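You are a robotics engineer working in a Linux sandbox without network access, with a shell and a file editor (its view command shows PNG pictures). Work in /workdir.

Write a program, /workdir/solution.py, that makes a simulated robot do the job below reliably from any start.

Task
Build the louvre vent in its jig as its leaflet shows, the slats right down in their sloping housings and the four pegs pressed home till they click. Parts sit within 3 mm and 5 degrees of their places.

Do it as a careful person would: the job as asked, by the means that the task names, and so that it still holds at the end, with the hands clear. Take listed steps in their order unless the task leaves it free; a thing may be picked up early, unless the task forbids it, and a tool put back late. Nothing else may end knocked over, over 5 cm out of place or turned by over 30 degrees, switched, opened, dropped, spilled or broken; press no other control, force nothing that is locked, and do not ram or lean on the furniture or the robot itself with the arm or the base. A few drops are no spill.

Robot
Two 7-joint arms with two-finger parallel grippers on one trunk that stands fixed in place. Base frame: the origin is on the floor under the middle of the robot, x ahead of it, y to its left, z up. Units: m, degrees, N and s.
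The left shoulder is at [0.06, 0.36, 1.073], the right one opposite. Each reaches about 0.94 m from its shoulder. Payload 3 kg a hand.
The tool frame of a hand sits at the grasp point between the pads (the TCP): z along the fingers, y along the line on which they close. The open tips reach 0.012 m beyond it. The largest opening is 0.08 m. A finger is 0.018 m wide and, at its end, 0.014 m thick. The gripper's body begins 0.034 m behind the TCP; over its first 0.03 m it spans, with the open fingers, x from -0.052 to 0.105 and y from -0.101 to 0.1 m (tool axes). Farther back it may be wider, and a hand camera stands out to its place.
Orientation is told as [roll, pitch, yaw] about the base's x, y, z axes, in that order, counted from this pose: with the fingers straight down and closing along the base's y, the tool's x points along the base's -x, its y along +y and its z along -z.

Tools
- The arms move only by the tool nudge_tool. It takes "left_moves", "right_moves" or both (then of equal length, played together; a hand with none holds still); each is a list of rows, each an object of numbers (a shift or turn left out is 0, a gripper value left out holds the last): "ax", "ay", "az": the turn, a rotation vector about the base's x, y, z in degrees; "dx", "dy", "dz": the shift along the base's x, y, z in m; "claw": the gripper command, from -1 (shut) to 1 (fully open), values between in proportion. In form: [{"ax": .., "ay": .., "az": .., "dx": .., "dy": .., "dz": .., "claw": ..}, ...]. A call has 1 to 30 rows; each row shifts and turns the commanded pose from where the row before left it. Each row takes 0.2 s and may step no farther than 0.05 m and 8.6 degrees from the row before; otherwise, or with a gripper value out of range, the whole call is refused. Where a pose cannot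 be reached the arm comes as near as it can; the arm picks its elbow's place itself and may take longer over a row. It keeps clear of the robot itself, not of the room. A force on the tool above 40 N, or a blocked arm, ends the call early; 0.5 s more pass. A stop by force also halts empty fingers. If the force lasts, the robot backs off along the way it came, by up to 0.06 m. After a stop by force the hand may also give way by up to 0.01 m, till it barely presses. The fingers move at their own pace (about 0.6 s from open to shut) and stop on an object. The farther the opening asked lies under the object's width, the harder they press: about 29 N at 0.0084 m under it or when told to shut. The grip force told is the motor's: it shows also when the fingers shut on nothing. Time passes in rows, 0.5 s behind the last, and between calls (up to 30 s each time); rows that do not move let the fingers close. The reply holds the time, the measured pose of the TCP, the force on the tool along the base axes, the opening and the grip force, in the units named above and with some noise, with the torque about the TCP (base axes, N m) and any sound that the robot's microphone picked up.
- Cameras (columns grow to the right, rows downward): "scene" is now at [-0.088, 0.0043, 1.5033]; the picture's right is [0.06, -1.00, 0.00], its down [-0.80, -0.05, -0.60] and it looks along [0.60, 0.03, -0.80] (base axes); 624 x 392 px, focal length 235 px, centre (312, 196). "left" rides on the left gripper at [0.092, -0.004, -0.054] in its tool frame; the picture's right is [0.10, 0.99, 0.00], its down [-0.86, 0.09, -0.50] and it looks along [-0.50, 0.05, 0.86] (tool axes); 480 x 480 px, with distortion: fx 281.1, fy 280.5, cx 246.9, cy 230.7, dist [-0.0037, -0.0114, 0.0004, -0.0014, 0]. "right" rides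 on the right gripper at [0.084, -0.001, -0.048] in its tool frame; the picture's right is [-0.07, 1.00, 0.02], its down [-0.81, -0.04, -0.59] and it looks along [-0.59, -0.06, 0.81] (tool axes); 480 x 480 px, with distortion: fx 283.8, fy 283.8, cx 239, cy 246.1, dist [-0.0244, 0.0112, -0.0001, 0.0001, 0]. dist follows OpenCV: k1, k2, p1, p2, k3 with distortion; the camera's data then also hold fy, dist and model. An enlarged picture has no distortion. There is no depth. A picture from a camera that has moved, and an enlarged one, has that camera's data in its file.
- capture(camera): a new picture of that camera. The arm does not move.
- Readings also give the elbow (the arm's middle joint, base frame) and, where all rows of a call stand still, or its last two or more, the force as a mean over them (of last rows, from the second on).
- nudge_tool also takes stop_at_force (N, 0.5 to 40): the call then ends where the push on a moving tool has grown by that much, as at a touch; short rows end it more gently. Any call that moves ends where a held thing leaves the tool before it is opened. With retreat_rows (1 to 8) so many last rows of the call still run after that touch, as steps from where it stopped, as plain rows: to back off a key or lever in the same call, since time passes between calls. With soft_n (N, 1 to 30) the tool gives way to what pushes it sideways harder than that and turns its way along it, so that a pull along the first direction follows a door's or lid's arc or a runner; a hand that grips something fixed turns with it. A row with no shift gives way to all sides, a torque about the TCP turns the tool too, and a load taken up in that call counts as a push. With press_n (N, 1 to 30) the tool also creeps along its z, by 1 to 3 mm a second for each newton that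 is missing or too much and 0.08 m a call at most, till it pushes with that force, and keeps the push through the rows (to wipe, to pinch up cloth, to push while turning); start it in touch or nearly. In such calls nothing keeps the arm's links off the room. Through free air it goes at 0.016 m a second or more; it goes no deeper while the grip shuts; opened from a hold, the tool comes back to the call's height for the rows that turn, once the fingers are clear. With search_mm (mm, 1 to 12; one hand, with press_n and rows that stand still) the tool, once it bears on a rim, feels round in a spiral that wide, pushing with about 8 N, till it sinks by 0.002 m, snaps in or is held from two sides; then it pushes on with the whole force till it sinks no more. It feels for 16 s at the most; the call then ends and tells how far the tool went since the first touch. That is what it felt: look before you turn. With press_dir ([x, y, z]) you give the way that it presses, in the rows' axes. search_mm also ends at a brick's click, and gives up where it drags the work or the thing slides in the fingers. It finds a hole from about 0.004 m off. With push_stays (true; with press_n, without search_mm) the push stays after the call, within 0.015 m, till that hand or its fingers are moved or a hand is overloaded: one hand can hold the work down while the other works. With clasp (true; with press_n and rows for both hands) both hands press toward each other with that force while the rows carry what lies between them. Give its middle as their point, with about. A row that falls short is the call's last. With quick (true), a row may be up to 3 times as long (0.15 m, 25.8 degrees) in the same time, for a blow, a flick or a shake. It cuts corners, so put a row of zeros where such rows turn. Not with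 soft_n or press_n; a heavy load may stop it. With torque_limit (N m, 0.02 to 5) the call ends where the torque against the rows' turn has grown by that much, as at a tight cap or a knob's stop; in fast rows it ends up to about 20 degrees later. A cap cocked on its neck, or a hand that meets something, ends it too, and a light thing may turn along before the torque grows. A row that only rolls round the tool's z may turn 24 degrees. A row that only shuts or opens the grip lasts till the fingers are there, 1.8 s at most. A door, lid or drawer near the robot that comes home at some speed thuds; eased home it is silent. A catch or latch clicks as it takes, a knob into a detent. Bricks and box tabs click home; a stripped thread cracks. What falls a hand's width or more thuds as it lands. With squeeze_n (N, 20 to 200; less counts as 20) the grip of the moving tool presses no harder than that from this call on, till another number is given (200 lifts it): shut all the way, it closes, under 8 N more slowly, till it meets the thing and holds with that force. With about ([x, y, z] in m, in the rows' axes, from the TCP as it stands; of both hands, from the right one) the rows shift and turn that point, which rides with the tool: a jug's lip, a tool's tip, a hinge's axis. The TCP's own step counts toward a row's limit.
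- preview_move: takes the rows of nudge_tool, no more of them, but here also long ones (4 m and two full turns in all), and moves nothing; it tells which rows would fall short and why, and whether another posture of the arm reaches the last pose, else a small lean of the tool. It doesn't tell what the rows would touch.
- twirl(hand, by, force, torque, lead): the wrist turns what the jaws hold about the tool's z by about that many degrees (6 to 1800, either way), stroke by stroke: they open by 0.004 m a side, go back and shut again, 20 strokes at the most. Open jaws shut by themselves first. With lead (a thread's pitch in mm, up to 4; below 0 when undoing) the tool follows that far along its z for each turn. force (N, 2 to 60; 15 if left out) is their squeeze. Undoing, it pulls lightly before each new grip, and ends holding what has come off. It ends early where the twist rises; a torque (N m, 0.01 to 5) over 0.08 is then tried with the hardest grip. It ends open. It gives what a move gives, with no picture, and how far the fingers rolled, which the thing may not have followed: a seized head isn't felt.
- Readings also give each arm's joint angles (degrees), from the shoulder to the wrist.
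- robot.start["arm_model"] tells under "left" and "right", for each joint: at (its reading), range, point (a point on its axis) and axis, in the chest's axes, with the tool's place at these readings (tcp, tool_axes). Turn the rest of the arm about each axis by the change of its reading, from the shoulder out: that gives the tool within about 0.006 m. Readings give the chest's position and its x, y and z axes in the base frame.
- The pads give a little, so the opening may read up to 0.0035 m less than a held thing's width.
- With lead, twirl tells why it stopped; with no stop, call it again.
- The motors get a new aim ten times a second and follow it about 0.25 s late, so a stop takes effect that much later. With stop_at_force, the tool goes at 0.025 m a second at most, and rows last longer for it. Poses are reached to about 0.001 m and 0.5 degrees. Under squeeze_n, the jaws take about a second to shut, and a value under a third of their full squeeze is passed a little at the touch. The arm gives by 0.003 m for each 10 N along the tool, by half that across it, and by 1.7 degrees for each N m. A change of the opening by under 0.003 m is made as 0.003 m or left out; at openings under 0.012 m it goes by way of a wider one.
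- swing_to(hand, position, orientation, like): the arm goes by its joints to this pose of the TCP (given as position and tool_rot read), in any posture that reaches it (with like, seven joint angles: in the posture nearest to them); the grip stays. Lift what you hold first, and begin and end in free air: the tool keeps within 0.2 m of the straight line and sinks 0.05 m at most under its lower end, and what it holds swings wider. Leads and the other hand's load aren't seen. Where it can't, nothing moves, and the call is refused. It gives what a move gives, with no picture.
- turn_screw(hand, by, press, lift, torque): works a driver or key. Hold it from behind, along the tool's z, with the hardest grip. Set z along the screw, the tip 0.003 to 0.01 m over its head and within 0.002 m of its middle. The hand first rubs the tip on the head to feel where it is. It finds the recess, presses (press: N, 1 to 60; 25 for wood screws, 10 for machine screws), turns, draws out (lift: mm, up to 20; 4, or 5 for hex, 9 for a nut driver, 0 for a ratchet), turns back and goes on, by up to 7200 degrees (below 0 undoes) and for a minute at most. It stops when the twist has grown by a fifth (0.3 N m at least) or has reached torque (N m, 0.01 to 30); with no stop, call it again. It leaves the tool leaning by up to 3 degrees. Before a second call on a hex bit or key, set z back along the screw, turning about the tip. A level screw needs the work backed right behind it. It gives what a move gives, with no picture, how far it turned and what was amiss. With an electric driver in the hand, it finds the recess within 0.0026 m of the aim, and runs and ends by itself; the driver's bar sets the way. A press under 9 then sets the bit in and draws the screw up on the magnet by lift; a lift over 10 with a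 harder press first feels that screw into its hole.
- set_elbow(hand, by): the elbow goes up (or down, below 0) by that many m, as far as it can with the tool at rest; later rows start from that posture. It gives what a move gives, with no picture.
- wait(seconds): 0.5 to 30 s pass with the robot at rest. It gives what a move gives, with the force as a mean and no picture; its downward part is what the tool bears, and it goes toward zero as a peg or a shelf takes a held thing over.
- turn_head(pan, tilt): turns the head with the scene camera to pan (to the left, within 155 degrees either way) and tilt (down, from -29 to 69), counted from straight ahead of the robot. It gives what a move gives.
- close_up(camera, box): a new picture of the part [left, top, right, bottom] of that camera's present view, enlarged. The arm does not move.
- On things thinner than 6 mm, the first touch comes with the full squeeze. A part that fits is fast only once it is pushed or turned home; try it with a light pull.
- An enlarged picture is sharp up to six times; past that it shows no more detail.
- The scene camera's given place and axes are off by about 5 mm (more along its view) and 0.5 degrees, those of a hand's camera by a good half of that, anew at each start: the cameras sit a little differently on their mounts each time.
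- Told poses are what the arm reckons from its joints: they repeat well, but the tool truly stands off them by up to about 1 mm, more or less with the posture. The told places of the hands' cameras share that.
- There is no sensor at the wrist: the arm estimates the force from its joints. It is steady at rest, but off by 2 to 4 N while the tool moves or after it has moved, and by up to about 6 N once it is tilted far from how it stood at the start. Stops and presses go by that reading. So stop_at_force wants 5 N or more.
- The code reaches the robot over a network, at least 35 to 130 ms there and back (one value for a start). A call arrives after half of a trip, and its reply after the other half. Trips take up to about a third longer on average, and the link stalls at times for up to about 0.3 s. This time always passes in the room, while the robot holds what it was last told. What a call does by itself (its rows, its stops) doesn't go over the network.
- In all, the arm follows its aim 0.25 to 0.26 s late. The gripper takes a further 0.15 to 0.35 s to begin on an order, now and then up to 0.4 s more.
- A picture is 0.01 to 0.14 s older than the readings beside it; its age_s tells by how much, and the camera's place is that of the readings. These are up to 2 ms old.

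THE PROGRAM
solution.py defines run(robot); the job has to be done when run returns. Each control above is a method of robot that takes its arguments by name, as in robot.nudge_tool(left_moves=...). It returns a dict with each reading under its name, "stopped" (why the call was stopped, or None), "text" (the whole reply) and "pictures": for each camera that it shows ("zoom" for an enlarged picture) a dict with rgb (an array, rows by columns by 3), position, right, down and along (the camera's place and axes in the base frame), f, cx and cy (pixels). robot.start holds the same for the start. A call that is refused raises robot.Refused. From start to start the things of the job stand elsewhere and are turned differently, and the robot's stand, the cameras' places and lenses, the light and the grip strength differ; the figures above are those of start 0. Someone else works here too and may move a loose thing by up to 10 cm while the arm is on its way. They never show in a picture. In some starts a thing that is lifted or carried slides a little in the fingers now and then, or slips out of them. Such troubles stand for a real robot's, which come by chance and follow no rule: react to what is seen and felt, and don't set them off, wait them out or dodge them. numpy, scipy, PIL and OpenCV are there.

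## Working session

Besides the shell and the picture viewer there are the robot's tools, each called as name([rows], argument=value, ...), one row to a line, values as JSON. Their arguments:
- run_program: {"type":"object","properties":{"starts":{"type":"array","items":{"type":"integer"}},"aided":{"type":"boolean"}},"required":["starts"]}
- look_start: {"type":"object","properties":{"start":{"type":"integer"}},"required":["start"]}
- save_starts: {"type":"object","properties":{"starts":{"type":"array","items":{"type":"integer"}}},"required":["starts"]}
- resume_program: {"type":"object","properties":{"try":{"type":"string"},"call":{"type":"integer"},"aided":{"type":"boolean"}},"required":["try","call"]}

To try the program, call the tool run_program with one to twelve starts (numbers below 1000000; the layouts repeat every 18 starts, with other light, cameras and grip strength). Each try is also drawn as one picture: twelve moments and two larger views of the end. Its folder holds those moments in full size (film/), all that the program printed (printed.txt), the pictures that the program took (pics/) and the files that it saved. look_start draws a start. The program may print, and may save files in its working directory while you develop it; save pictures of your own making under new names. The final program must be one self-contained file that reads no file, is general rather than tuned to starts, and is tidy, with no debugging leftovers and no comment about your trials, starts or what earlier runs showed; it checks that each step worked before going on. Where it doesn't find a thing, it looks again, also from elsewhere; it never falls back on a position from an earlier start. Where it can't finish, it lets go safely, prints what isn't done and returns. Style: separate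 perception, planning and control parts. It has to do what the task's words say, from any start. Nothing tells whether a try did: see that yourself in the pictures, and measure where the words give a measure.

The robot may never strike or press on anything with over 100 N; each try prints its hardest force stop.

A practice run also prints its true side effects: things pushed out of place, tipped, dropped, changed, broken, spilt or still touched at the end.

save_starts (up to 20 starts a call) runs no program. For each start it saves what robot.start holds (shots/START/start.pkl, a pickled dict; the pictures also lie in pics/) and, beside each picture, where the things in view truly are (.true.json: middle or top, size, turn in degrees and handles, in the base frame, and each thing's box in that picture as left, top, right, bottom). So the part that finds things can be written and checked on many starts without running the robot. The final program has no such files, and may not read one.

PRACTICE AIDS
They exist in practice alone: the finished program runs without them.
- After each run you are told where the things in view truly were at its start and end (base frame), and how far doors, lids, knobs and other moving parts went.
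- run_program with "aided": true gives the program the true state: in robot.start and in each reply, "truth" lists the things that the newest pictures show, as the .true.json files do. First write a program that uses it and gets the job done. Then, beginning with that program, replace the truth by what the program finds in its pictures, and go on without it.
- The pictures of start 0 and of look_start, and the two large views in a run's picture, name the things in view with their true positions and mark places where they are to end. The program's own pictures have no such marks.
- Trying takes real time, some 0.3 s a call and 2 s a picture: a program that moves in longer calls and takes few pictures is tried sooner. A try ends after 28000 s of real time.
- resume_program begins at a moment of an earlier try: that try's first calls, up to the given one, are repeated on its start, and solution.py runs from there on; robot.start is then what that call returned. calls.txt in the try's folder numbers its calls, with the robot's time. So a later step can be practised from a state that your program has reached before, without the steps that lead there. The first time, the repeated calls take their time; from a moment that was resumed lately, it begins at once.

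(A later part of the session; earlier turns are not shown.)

View /workdir/pics/a.png

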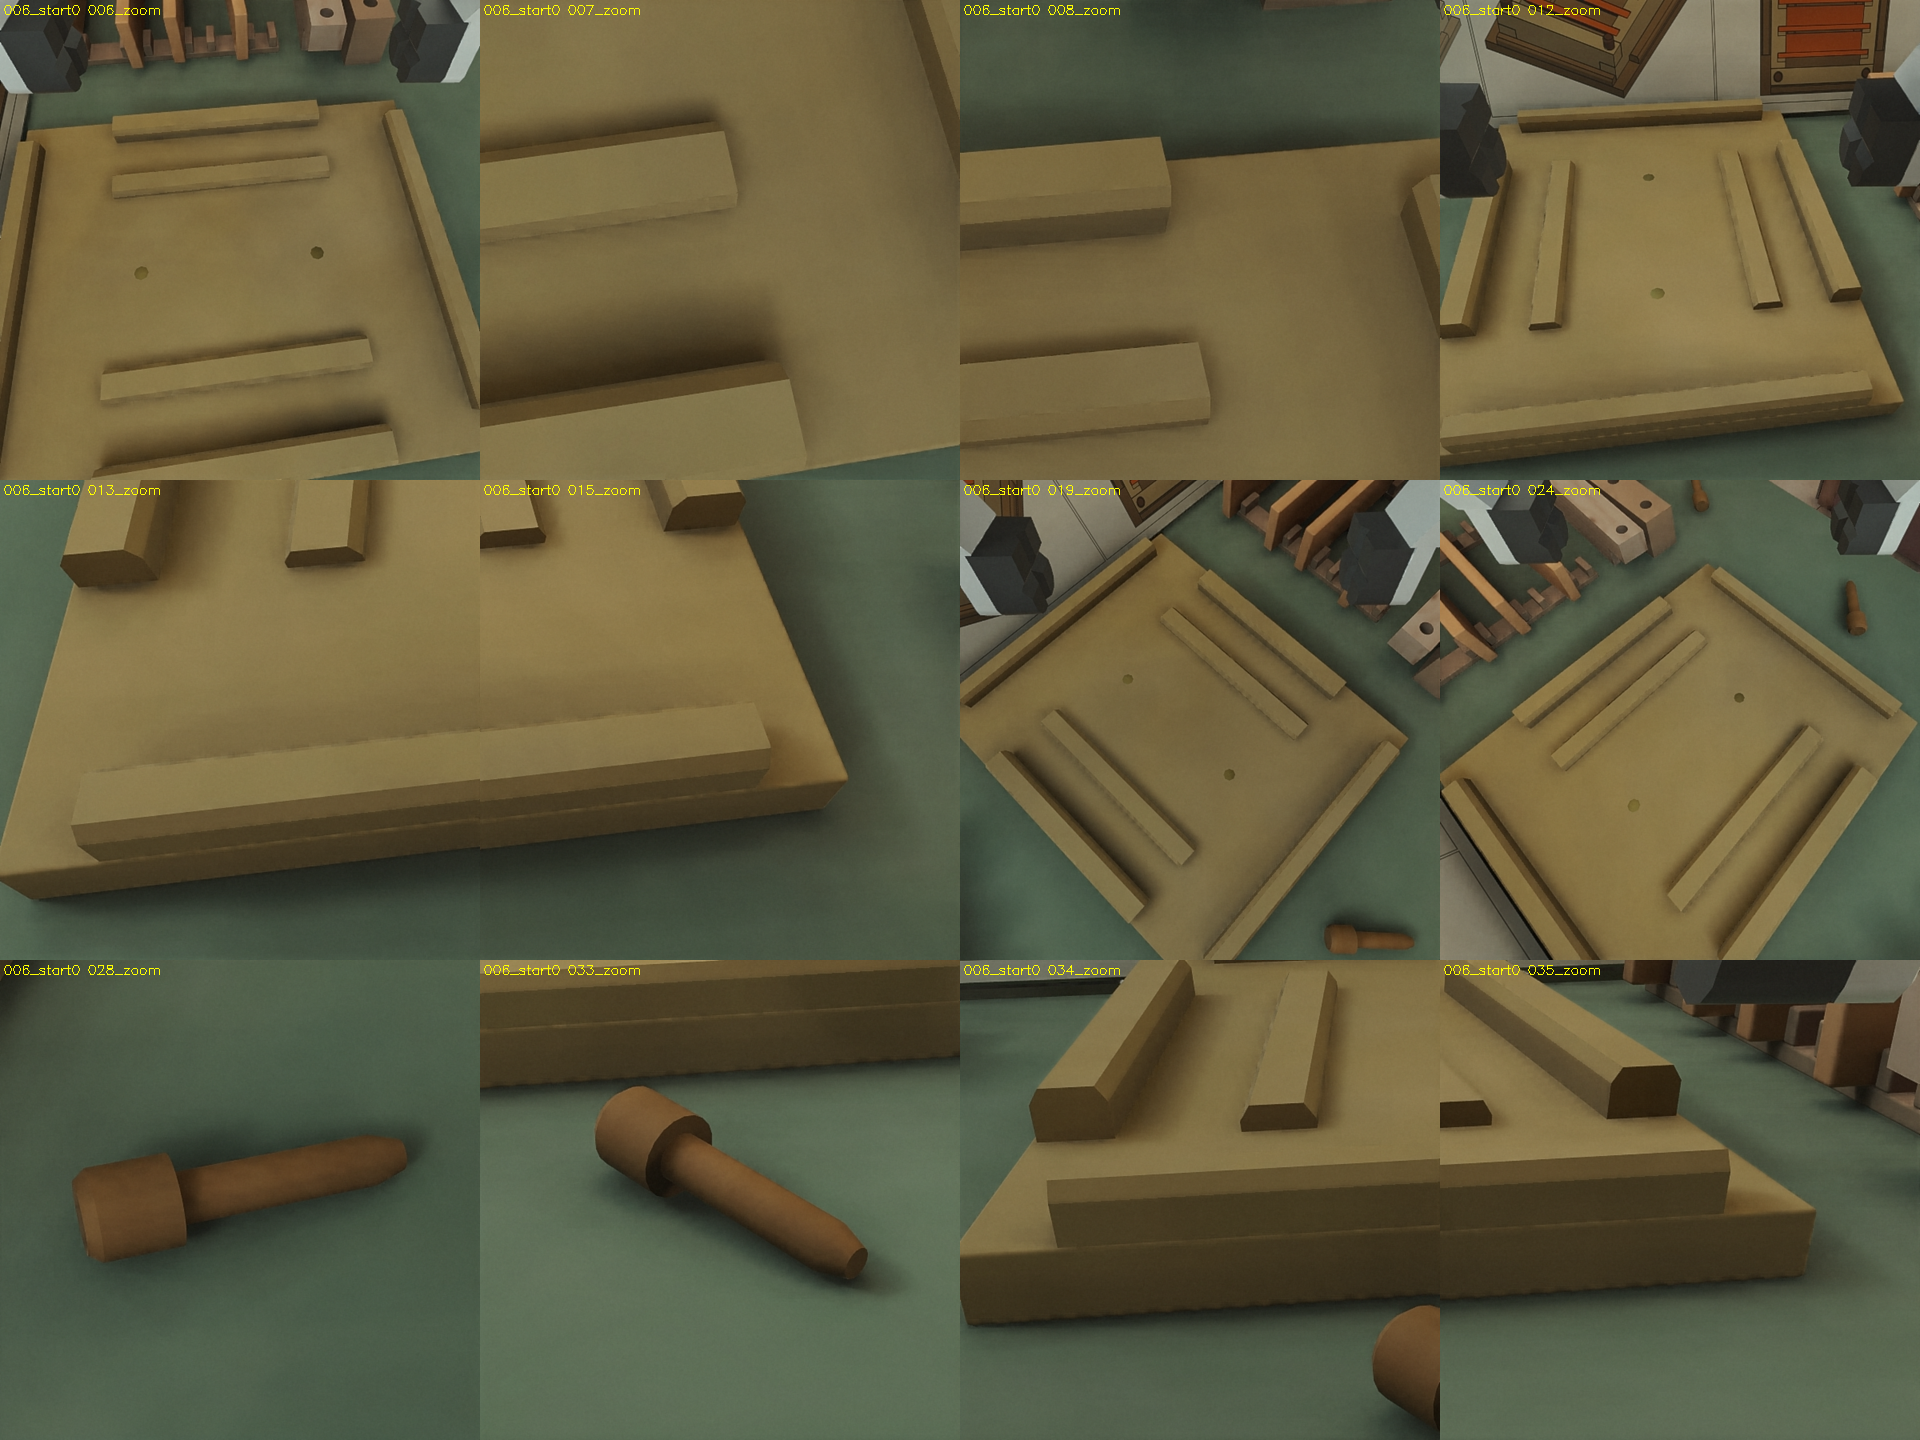

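View /workdir/pics/b.png

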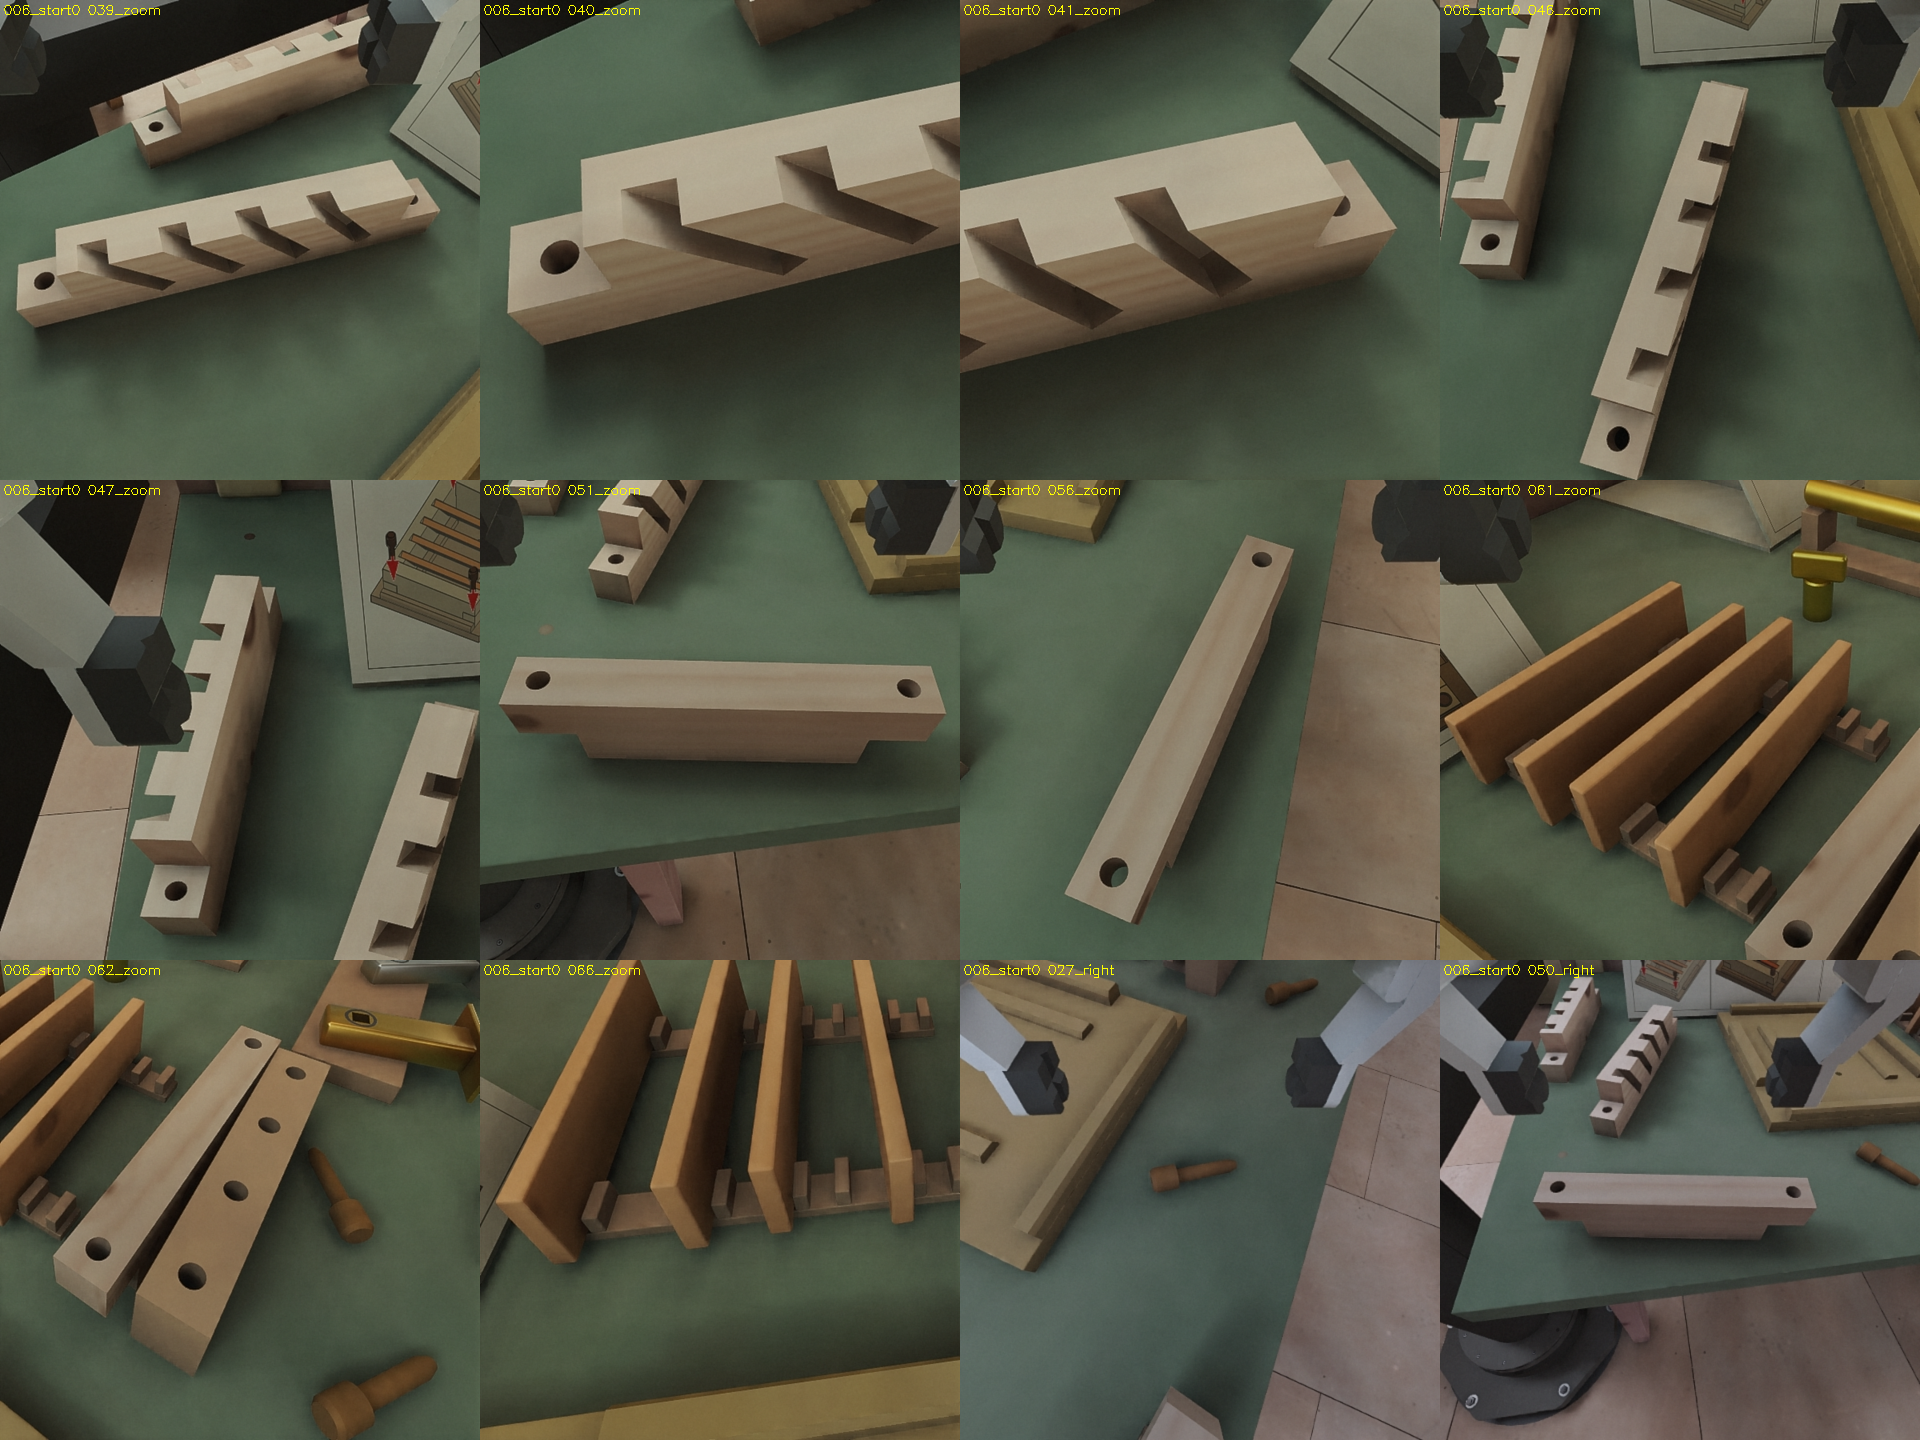

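```bash
mkdir -p /workdir/dev; cd /workdir/dev; cat > meas.py <<'E'
import json,cv2,numpy as np
from scipy.spatial.transform import Rotation as Rot
from scipy.optimize import least_squares
np.set_printoptions(precision=4,suppress=True,linewidth=160)
class V:
    def __init__(s,f):
        j=json.load(open(f+'.json')); s.name=f
        s.rgb=cv2.imread(f+'.png')[...,::-1].copy()
        s.p=np.array(j['position']); s.R=np.array([j['right'],j['down'],j['along']]).T
        s.f=j['f']; s.c=np.array([j['cx'],j['cy']])-0.5
        s.img=cv2.GaussianBlur(s.rgb.astype(np.float32),(0,0),0.6)
    def proj(s,P,e=np.zeros(6)):
        q=((P-s.p)@s.R-e[:3])@Rot.from_rotvec(e[3:]).as_matrix()
        return s.c+s.f*q[...,:2]/q[...,2:]
    def ray(s,u,v,flip=True):
        if flip: u,v=479-u,479-v
        d=s.R@np.r_[(np.array([u,v])-s.c)/s.f,1]; return d/np.linalg.norm(d)
    def at(s,u,v,z,flip=True):
        d=s.ray(u,v,flip); return s.p+d*(z-s.p[2])/d[2]
def tri(*obs):
    A=np.zeros((3,3));b=np.zeros(3)
    for v,x,y in obs:
        d=v.ray(x,y);M=np.eye(3)-np.outer(d,d);A+=M;b+=M@v.p
    return np.linalg.solve(A,b)
E
python3 - <<'E'
from meas import *
D='/workdir/runs/006_start0/pics/%03d_zoom'
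v={k:V(D%k) for k in [6,7,8,12,13,15,19,24,28,33,34,35,39,40,41,46,47,51,56,61,62,66]}
h1=tri((v[6],141,272),(v[12],209,177),(v[19],167,199),(v[24],193,325))
h2=tri((v[6],317,252),(v[12],217,293),(v[19],269,294),(v[24],299,218))
print(h1,h2,np.linalg.norm(h1-h2))
c=(h1+h2)/2;a=np.radians(4);R=Rot.from_rotvec([0,0,a]).as_matrix()
L=lambda P:(P-c)@R*1000
print('corner +x -y',L(tri((v[6],394,100),(v[12],463,402),(v[19],447,259),(v[24],269,83),(v[15],367,296),(v[35],374,250))))
print('corner +x +y',L(tri((v[6],28,131),(v[12],341,112),(v[19],201,54))))
z=c[2]
for k,u,w in [(34,77,182),(34,154,177),(34,282,171),(34,357,167),(35,168,159),(35,236,155),(35,51,164),(35,285,252),(34,98,288),(13,79,106),(13,157,99),(13,289,88),(13,364,79),(15,367,296)]:
    print(k,u,w,L(v[k].at(u,w,z)))
print('fence top',L(tri((v[15],208,19),(v[35],180,107),(v[8],210,182))), L(tri((v[13],294,72),(v[34],288,146))),L(tri((v[15],290,267),(v[35],290,213))))
print('block', L(tri((v[62],192,316),(v[24],211,45))),L(tri((v[62],98,288),(v[24],181,51))))
E
```

```text
[0.5633 0.1337 0.7324] [0.5687 0.0458 0.7325] 0.08808215881356805
corner +x -y [  92.7573 -111.3353   -0.6451]
corner +x +y [ 96.0646 111.4191  -2.8608]
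34 77 182 [-92.1667 -63.3481   0.    ]
34 154 177 [-78.9675 -62.7145   0.    ]
34 282 171 [-56.3896 -63.0165   0.    ]
34 357 167 [-42.9621 -62.9067   0.    ]
35 168 159 [ 77.9491 -62.9374   0.    ]
35 236 155 [ 91.5368 -62.6018   0.    ]
35 51 164 [ 55.3787 -62.3553   0.    ]
35 285 252 [  77.3191 -113.5754    0.    ]
34 98 288 [ -78.4402 -114.5467    0.    ]
13 79 106 [-92.1009 -58.3804   0.    ]
13 157 99 [-78.8029 -58.4939   0.    ]
13 289 88 [-55.8749 -58.8785   0.    ]
13 364 79 [-42.6651 -58.4817   0.    ]
15 367 296 [  93.0377 -110.631     0.    ]
fence top [ 80.9177 -59.326    9.0032] [-54.9083 -57.2824   2.6873] [  81.0323 -105.8156    3.5088]
block [ 160.818  -105.6297    1.2087] [145.6455 -73.5069  23.6851]
```

```bash
cd /workdir/dev; cat >> meas.py <<'E'
X,Y,Z=np.eye(3)
class M:
    def __init__(s): s.P=[];s.T=[];s.N1=[];s.N2=[];s.B=[]
    def seg(s,a,b,n1,n2=None,n=8):
        a=np.array(a,float);b=np.array(b,float);n2=n1 if n2 is None else n2
        for t in np.linspace(.12,.88,n): s.P.append(a+(b-a)*t);s.T.append((b-a)/np.linalg.norm(b-a));s.N1.append(n1);s.N2.append(n2)
    def circ(s,c,r,nz=Z,n=12):
        for a in np.arange(n)*2*np.pi/n:
            s.P.append(np.array(c)+r*np.array([np.cos(a),np.sin(a),0]));s.T.append([-np.sin(a),np.cos(a),0]);s.N1.append(nz);s.N2.append(nz)
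    def box(s,lo,hi): s.B.append((np.minimum(lo,hi),np.maximum(lo,hi)))
    def done(s):
        for k in ['P','T','N1','N2']: setattr(s,k,np.array(getattr(s,k),float))
        return s
    def vis(s,eye):
        d=eye-s.P;d/=np.linalg.norm(d,axis=1)[:,None]
        ok=np.maximum((d*s.N1).sum(1),(d*s.N2).sum(1))>0.15
        for lo,hi in s.B:
            t0=(lo+.4-s.P)/d;t1=(hi-.4-s.P)/d
            a=np.minimum(t0,t1).max(1);b=np.maximum(t0,t1).min(1)
            ok&=~((a<b)&(b>0))
        return ok
def measure(v,uv,nrm,rng):
    k=np.arange(-rng-1,rng+1.01,0.5);tn=nrm[:,::-1]*[1,-1]
    prof=0
    for o in (-3,-2,-1,0,1,2,3):
        g=(uv[:,None]+nrm[:,None]*k[None,:,None]+tn[:,None]*o*0.7).astype(np.float32)
        prof=prof+cv2.remap(v.img,g[...,0],g[...,1],cv2.INTER_LINEAR)/7
    g=np.linalg.norm(prof[:,2:]-prof[:,:-2],axis=2);k=k[1:-1]
    pk=(g[:,1:-1]>=g[:,:-2])&(g[:,1:-1]>=g[:,2:])
    i=np.argmax(pk*g[:,1:-1]*np.exp(-.5*(k[1:-1]/rng*1.6)**2),1)+1;r=np.arange(len(i))
    a,b,c=g[r,i-1],g[r,i],g[r,i+1]
    return k[i]+.25*np.clip((a-c)/(a-2*b+c-1e-6),-1,1),b*pk[r,i-1]
def bundle(par,objs,sig={},ranges=(12,8,5,3,2,2),viewsig=(.0003,.0008),thr=3,out='/workdir/pics/a.png'):
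    # objs: list of (modelfun, posefun, views)
    views=list({id(v):v for o in objs for v in o[2]}.values())
    keys=list(par);x0=np.r_[[par[k] for k in keys],np.zeros(6+6*len(views))];x=x0.copy();n=len(keys)
    S=np.r_[[sig.get(k,10) for k in keys],[3]*3,[6]*3,np.tile([viewsig[0]*1e3]*3+[viewsig[1]*1e3]*3,len(views))]
    E=lambda x,v:(x[n:n+6]+x[n+6+6*views.index(v):][:6])/1000
    for rng in ranges:
        p=dict(zip(keys,x));obs=[]
        for mf,pf,vs in objs:
            m=mf(p);R,t=pf(p);o=[]
            for v in vs:
                W=m.P@R.T/1000+t;uv=v.proj(W,E(x,v));d=v.proj(W+m.T@R.T*1e-4,E(x,v))-uv
                d/=np.linalg.norm(d,axis=1)[:,None];nr=d[:,::-1]*[1,-1]
                ok=m.vis((v.p-t)@R*1000)&(uv>6).all(1)&(uv<np.array(v.rgb.shape[1::-1])-6).all(1)
                i=np.flatnonzero(ok)
                if len(i)==0: continue
                off,st=measure(v,uv[i],nr[i],rng);g=st>thr;i=i[g]
                o.append((v,i,uv[i]+nr[i]*off[g,None],nr[i]))
            obs.append(o)
        def res(x):
            p=dict(zip(keys,x));r=[]
            for (mf,pf,vs),o in zip(objs,obs):
                m=mf(p);R,t=pf(p);W=m.P@R.T/1000+t
                for v,i,q,nr in o: r.append(((v.proj(W[i],E(x,v))-q)*nr).sum(1))
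            r=np.concatenate(r);c=rng/4
            return np.r_[np.sign(r)*c*np.sqrt(np.log1p((r/c)**2)),(x-x0)/S]
        x=least_squares(res,x,max_nfev=6).x;r=res(x);print(rng,len(r),np.median(abs(r)).round(3))
    p=dict(zip(keys,x));print({k:round(float(a),2) for k,a in p.items()});print('cam',x[n:n+6]);print(x[n+6:].reshape(-1,6).round(2))
    ims={id(v):v.rgb.copy() for v in views}
    for mf,pf,vs in objs:
        m=mf(p);R,t=pf(p)
        for v in vs:
            for q in v.proj(m.P[m.vis((v.p-t)@R*1000)]@R.T/1000+t,E(x,v)): cv2.circle(ims[id(v)],tuple((q*16).astype(int)),12,(255,0,255),-1,cv2.LINE_AA,4)
    L=[i[::-1,::-1,::-1] for i in ims.values()];L+=[L[0]*0]*(-len(L)%4)
    cv2.imwrite(out,np.vstack([np.hstack(L[i:i+4]) for i in range(0,len(L),4)]))
    return p
def pose(n): return lambda p:(Rot.from_rotvec([0,0,np.radians(p[n+'a'])]).as_matrix(),np.array([p[n+'x'],p[n+'y'],p['z']])/1000)
E
cat > m1.py <<'E'
from meas import *
D='/workdir/runs/006_start0/pics/%03d_zoom'
v={k:V(D%k) for k in [6,7,8,12,13,15,19,24,28,33,34,35,39,40,41,46,47,51,56,61,62,66]}
def stile(p,sd=1):
    m=M();w,l,h=p['w']/2,100,p['h'];l2=l-p['lap'];h2=p['h2']
    for sx in(1,-1):
        if sx!=sd: m.seg([sx*w,-l2,h],[sx*w,l2,h],Z,sx*X,16)
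        m.seg([sx*w,-l,0],[sx*w,l,0],sx*X,None,16)
        for sy in(1,-1):
            m.seg([sx*w,sy*l2,h2],[sx*w,sy*l,h2],Z,sx*X,4);m.seg([sx*w,sy*l,0],[sx*w,sy*l,h2],sy*Y,sx*X,4);m.seg([sx*w,sy*l2,h],[sx*w,sy*l2,h2],sy*Y,sx*X,4)
    for sy in(1,-1):
        m.seg([-w,sy*l2,h],[w,sy*l2,h],Z,sy*Y,5);m.seg([-w,sy*l,h2],[w,sy*l,h2],Z,sy*Y,5);m.seg([-w,sy*l,0],[w,sy*l,0],sy*Y,None,5)
        m.circ([0,sy*p['hy'],h2],p['hr'])
    a=np.radians(p['ang']);d=np.array([0,np.sin(a),-np.cos(a)]);nn=np.array([0,np.cos(a),np.sin(a)]);g=p['gap']/2;gy=g/np.cos(a);xi=sd*(w-p['dep']);xo=sd*w;last=-l2
    for k in range(4):
        y=p['y0']+k*p['pitch'];c=np.array([xo,y,h]);b=c+d*p['len']
        m.seg([xo,last,h],[xo,y-gy,h],Z,sd*X,4);last=y+gy
        m.seg([xi,y-gy,h],[xi,y+gy,h],Z,None,4)
        for s in(1,-1): m.seg([xi,y+s*gy,h],[xo,y+s*gy,h],Z,None,4);m.seg(c+s*gy*Y,b+s*g*nn,sd*X,None,7)
        m.seg(b-g*nn,b+g*nn,sd*X,None,4)
    m.seg([xo,last,h],[xo,l2,h],Z,sd*X,4)
    m.box([-w,-l,0],[w,l,h2]);m.box([-w,-l2,0],[w,l2,h]);return m.done()
def rail(p):
    m=M();w,l,h=p['rw']/2,p['rl']/2,p['rh'];l2=l-p['rlap'];h2=p['rh2']
    for sy in(1,-1):
        m.seg([-l,sy*w,h],[l,sy*w,h],Z,sy*Y,16);m.seg([-l2,sy*w,0],[l2,sy*w,0],sy*Y,None,12)
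        for sx in(1,-1):
            m.seg([sx*l2,sy*w,h2],[sx*l,sy*w,h2],sy*Y,None,4);m.seg([sx*l,sy*w,h],[sx*l,sy*w,h2],sy*Y,sx*X,4);m.seg([sx*l2,sy*w,0],[sx*l2,sy*w,h2],sy*Y,sx*X,4)
    for sx in(1,-1):
        m.seg([sx*l,-w,h],[sx*l,w,h],Z,sx*X,5);m.seg([sx*l,-w,h2],[sx*l,w,h2],sx*X,None,5);m.circ([sx*p['rhx'],0,h],p['rhr'])
    m.box([-l,-w,h2],[l,w,h]);m.box([-l2,-w,0],[l2,w,h]);return m.done()
par=dict(z=718,lx=363,ly=69,la=-18,rx=282,ry=158,ra=-4,ax=387,ay=-118,aa=-5,w=22,h=40,lap=22.5,h2=20,hy=89,hr=4.4,ang=45,gap=9.5,dep=11.5,y0=-62,pitch=34,len=37,rw=22,rl=160,rh=40,rlap=22.5,rh2=20,rhx=69,rhr=4.5)
bundle(par,[(stile,pose('l'),[v[k] for k in(39,40,41,46,47,51)]),(lambda p:stile(p,-1),pose('r'),[v[k] for k in(39,46,47)]),(rail,pose('a'),[v[51],v[56]])],ranges=(20,14,10,8,5,3,2,2))
E
time python3 m1.py
```

```text
20 1513 0.4
14 1509 0.152
10 1505 0.113
8 1501 0.097
5 1497 0.081
3 1492 0.073
2 1482 0.072
2 1483 0.071
{'z': 717.06, 'lx': 363.16, 'ly': 69.18, 'la': -18.19, 'rx': 281.51, 'ry': 158.26, 'ra': -4.25, 'ax': 387.55, 'ay': -117.05, 'aa': -4.49, 'w': 22.1, 'h': 39.96, 'lap': 22.39, 'h2': 19.94, 'hy': 88.98, 'hr': 4.2, 'ang': 40.04, 'gap': 8.89, 'dep': 11.99, 'y0': -63.8, 'pitch': 32.98, 'len': 40.75, 'rw': 22.12, 'rl': 159.95, 'rh': 39.91, 'rlap': 22.48, 'rh2': 20.09, 'rhx': 68.96, 'rhr': 4.32}
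cam [ 0.3234 -1.8479 -1.7774  0.1544  4.309   0.4164]
[[-0.01 -0.04 -0.06 -0.02  0.05  0.13]
 [ 0.01 -0.03 -0.02 -0.04  0.11  0.04]
 [ 0.01 -0.02  0.02  0.01  0.05  0.13]
 [-0.01  0.02 -0.01  0.06 -0.06 -0.11]
 [ 0.03  0.03  0.05  0.07 -0.08 -0.13]
 [ 0.05  0.04  0.06 -0.06  0.12 -0.09]
 [-0.07 -0.02 -0.06 -0.01 -0.11  0.02]]
real	0m14.815s
user	0m18.693s
sys	0m0.108s
```

View /workdir/pics/a.png

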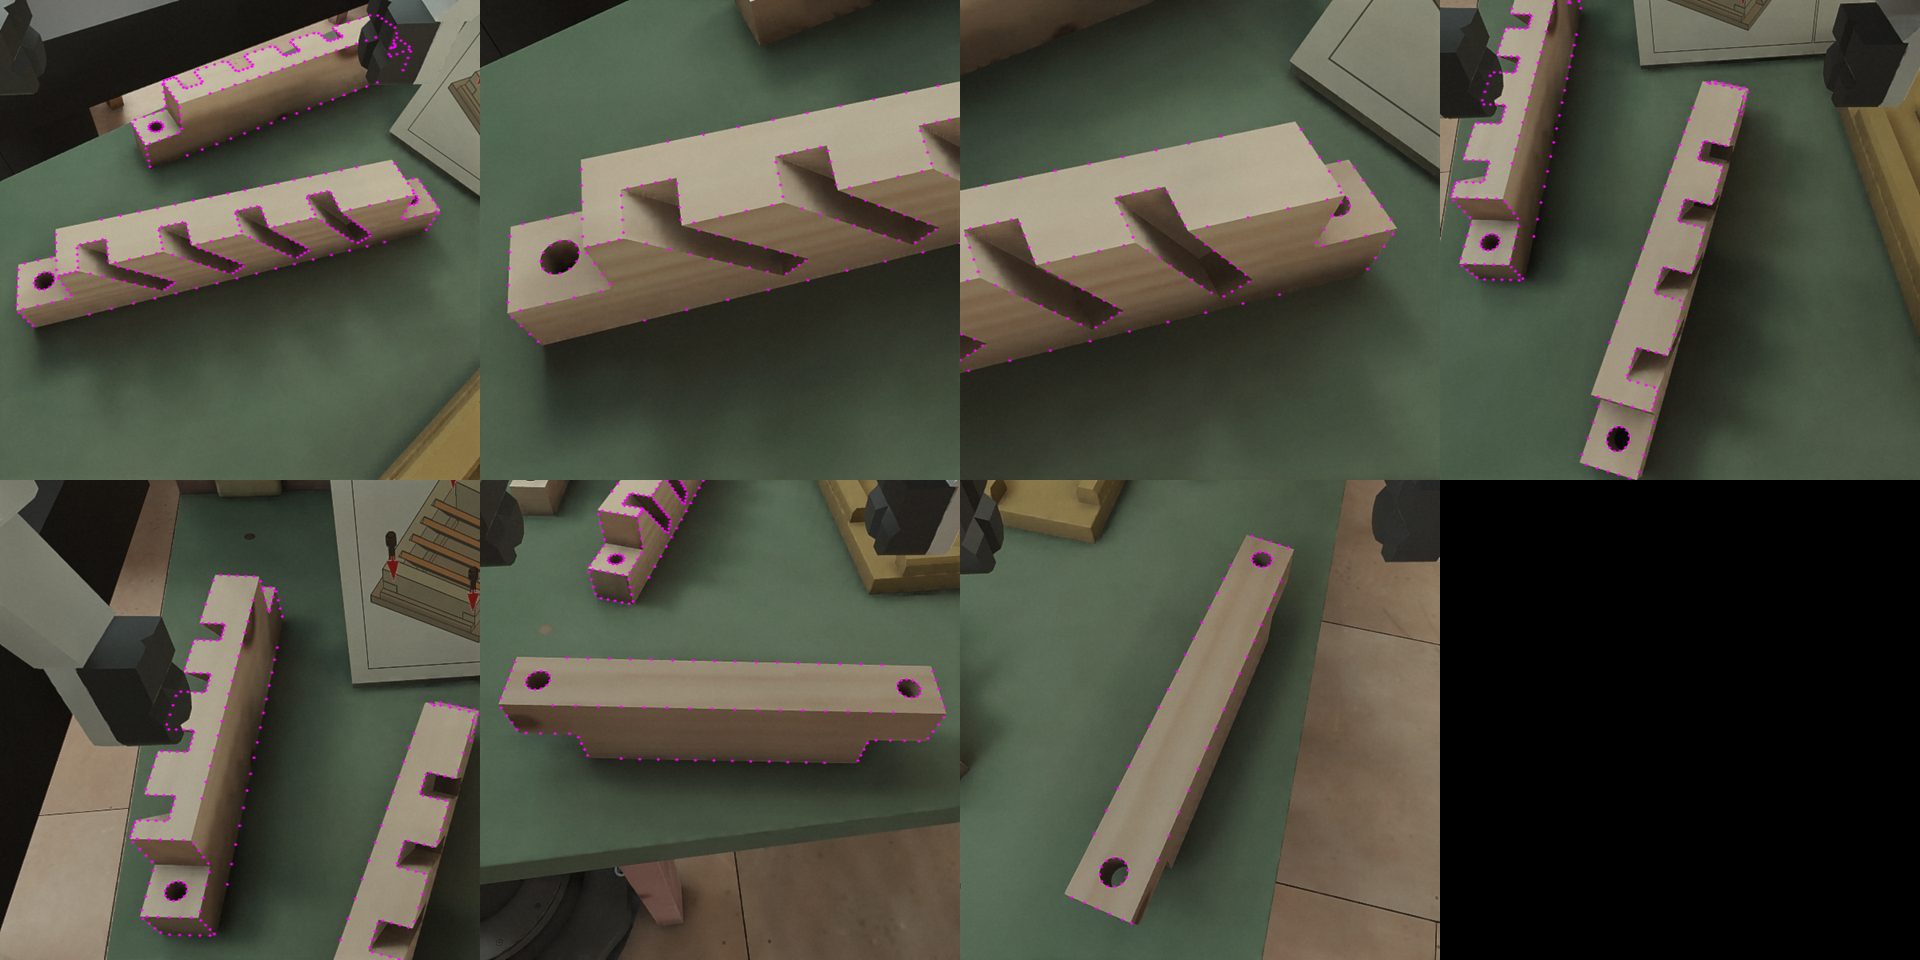

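```bash
cd /workdir/dev; sed -i '/^bundle(/d' m1.py; cat > m2.py <<'E'
from m1 import *
def fence(m,A,B,u0,u1,l,z0,h,ch):
    # A across, B along
    P=lambda u,w,z:A*u+B*w+Z*z
    prof=[(u0,z0),(u0,z0+h-ch),(u0+ch,z0+h),(u1-ch,z0+h),(u1,z0+h-ch),(u1,z0)]
    ns=[-A,(Z-A)/2**.5,Z,(Z+A)/2**.5,A]
    for i in range(1,5): m.seg(P(prof[i][0],-l,prof[i][1]),P(prof[i][0],l,prof[i][1]),ns[i-1],ns[i],10)
    for s in(1,-1):
        for i in (0,2,4): m.seg(P(prof[i][0],s*l,prof[i][1]),P(prof[i+1][0],s*l,prof[i+1][1]),ns[i],s*B,3)
        m.seg(P(u0,s*l,z0),P(u1,s*l,z0),s*B,None,3)
    m.box(P(u0,-l,z0-2),P(u1,l,z0+h-ch));m.box(P(u0+ch,-l,z0),P(u1-ch,l,z0+h))
def jig(p):
    m=M();a,b,h=p['jw'],p['jl'],p['jh']
    for s in(1,-1):
        m.seg([s*a,-b,h],[s*a,-62,h],Z,s*X,8);m.seg([s*a,b,h],[s*a,62,h],Z,s*X,8);m.seg([-a,s*b,h],[a,s*b,h],Z,s*Y,16)
        m.seg([s*a,-b,0],[s*a,b,0],s*X,None,16);m.seg([-a,s*b,0],[a,s*b,0],s*Y,None,16)
        m.circ([0,s*p['sy'],h],p['sr'])
        for t in(1,-1): m.seg([s*a,t*b,0],[s*a,t*b,h],s*X,t*Y,3)
        fence(m,s*X,Y,p['o0'],p['o1'],p['ol'],h,p['oh'],p['ch']);fence(m,s*X,Y,p['i0'],p['i1'],p['il'],h,p['ih'],p['ich']);fence(m,s*Y,X,p['e0'],p['e1'],p['el'],h,p['eh'],p['ch'])
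    return m.done()
def slat(p):
    m=M();l,w,z0,h=p['sl']/2,p['sw']/2,p['sz'],p['sz']+p['sh']
    for s in(1,-1):
        m.seg([-l,s*w,h],[l,s*w,h],Z,s*Y,14);m.seg([s*l,-w,h],[s*l,w,h],Z,s*X,3);m.seg([s*l,-w,z0],[s*l,w,z0],s*X,None,3);m.seg([-40,s*w,z0],[40,s*w,z0],s*Y,None,6)
        for t in(1,-1): m.seg([s*l,t*w,z0],[s*l,t*w,h],s*X,t*Y,6)
    return m.done()
def block(p):
    m=M();l,w,h=p['bl']/2,p['bw']/2,p['bh']
    for s in(1,-1):
        m.seg([-l,s*w,h],[l,s*w,h],Z,s*Y,14);m.seg([s*l,-w,h],[s*l,w,h],Z,s*X,5);m.seg([s*l,-w,0],[s*l,w,0],s*X,None,5)
        for t in(1,-1): m.seg([s*l,t*w,0],[s*l,t*w,h],s*X,t*Y,6)
    for k in range(4): m.circ([(k-1.5)*p['bp'],0,h],p['br'])
    return m.done()
par.update({'z': 717.06, 'lx': 363.16, 'ly': 69.18, 'la': -18.19, 'rx': 281.51, 'ry': 158.26, 'ra': -4.25, 'ax': 387.55, 'ay': -117.05, 'aa': -4.49, 'ang': 40.04, 'gap': 8.89, 'dep': 11.99, 'y0': -63.8, 'pitch': 32.98, 'len': 40.75})
fix=dict(par)
b=(v[62].at(192,316,.753)+v[62].at(295,113,.753))*500;print(b)
par=dict(z=717,lx=363.16,ly=69.18,la=-18.19,ax=387.55,ay=-117.05,aa=-4.49,jx=566,jy=90,ja=3.8,jw=92.5,jl=112.5,jh=12,sy=44,sr=3,o0=80.5,o1=92.5,ol=60,oh=10,ch=2,i0=45.5,i1=57.5,il=60,ih=4,ich=2,e0=100.5,e1=112.5,el=80,eh=10,
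  sl=138,sw=8,sz=5,sh=37,s1x=781,s1y=88,s1a=7,s2x=780,s2y=127,s2a=4,cx=784,cy=27,ca=1,bx=b[0],by=b[1],ba=3.8,bl=160,bw=26,bh=35,bp=44,br=4.5)
ms,mr=stile(fix),rail(fix)
p=bundle(par,[(jig,pose('j'),[v[k] for k in(6,12,13,15,19,24,34,35)]),(slat,pose('s1'),[v[61],v[66],v[62]]),(slat,pose('s2'),[v[61],v[66]]),(block,pose('b'),[v[62],v[24]]),(lambda p:mr,pose('c'),[v[62],v[24]]),(lambda p:ms,pose('l'),[v[39]])],ranges=(16,10,8,5,3,2,2))
E
time python3 m2.py
```

```text
[791.355    1.4463 753.    ]
16 2526 0.808
10 2555 0.555
8 2559 0.439
5 2523 0.31
3 2517 0.223
2 2471 0.138
2 2492 0.127
{'z': 719.09, 'lx': 363.66, 'ly': 69.22, 'la': -18.33, 'ax': 387.55, 'ay': -117.05, 'aa': -4.49, 'jx': 565.04, 'jy': 90.97, 'ja': 3.59, 'jw': 95.78, 'jl': 117.31, 'jh': 11.52, 'sy': 45.06, 'sr': 3.27, 'o0': 80.2, 'o1': 94.7, 'ol': 60.03, 'oh': 10.12, 'ch': 2.32, 'i0': 45.51, 'i1': 55.61, 'il': 60.04, 'ih': 5.07, 'ich': 0.01, 'e0': 100.23, 'e1': 112.91, 'el': 80.05, 'eh': 10.1, 'sl': 137.72, 'sw': 7.58, 'sz': 5.5, 'sh': 35.99, 's1x': 780.89, 's1y': 88.25, 's1a': 6.83, 's2x': 780.16, 's2y': 127.29, 's2a': 3.54, 'cx': 783.45, 'cy': 27.67, 'ca': 1.06, 'bx': 786.03, 'by': -0.16, 'ba': 3.61, 'bl': 150.19, 'bw': 26.17, 'bh': 37.79, 'bp': 40.02, 'br': 4.61}
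cam [ 0.3915 -0.8353 -3.5462  1.0243  1.8025  2.2866]
[[-0.06  0.02  0.03 -0.25 -0.23 -0.12]
 [-0.07 -0.    0.11  0.06  0.02  0.16]
 [-0.08  0.04  0.04 -0.12 -0.06 -0.08]
 [ 0.02  0.02  0.07  0.03 -0.02  0.05]
 [-0.05 -0.07  0.    0.1  -0.14  0.05]
 [ 0.03  0.18 -0.26 -0.51 -0.01 -0.  ]
 [ 0.07 -0.02 -0.01  0.02  0.01  0.  ]
 [ 0.04 -0.05  0.    0.26  0.12 -0.08]
 [ 0.05 -0.06  0.01  0.27  0.02  0.16]
 [ 0.03  0.07 -0.02 -0.09  0.15 -0.15]
 [ 0.03 -0.15  0.02  0.21  0.01 -0.03]
 [-0.    0.03 -0.03  0.05  0.14  0.1 ]]
real	0m29.939s
user	0m34.288s
sys	0m0.120s
```

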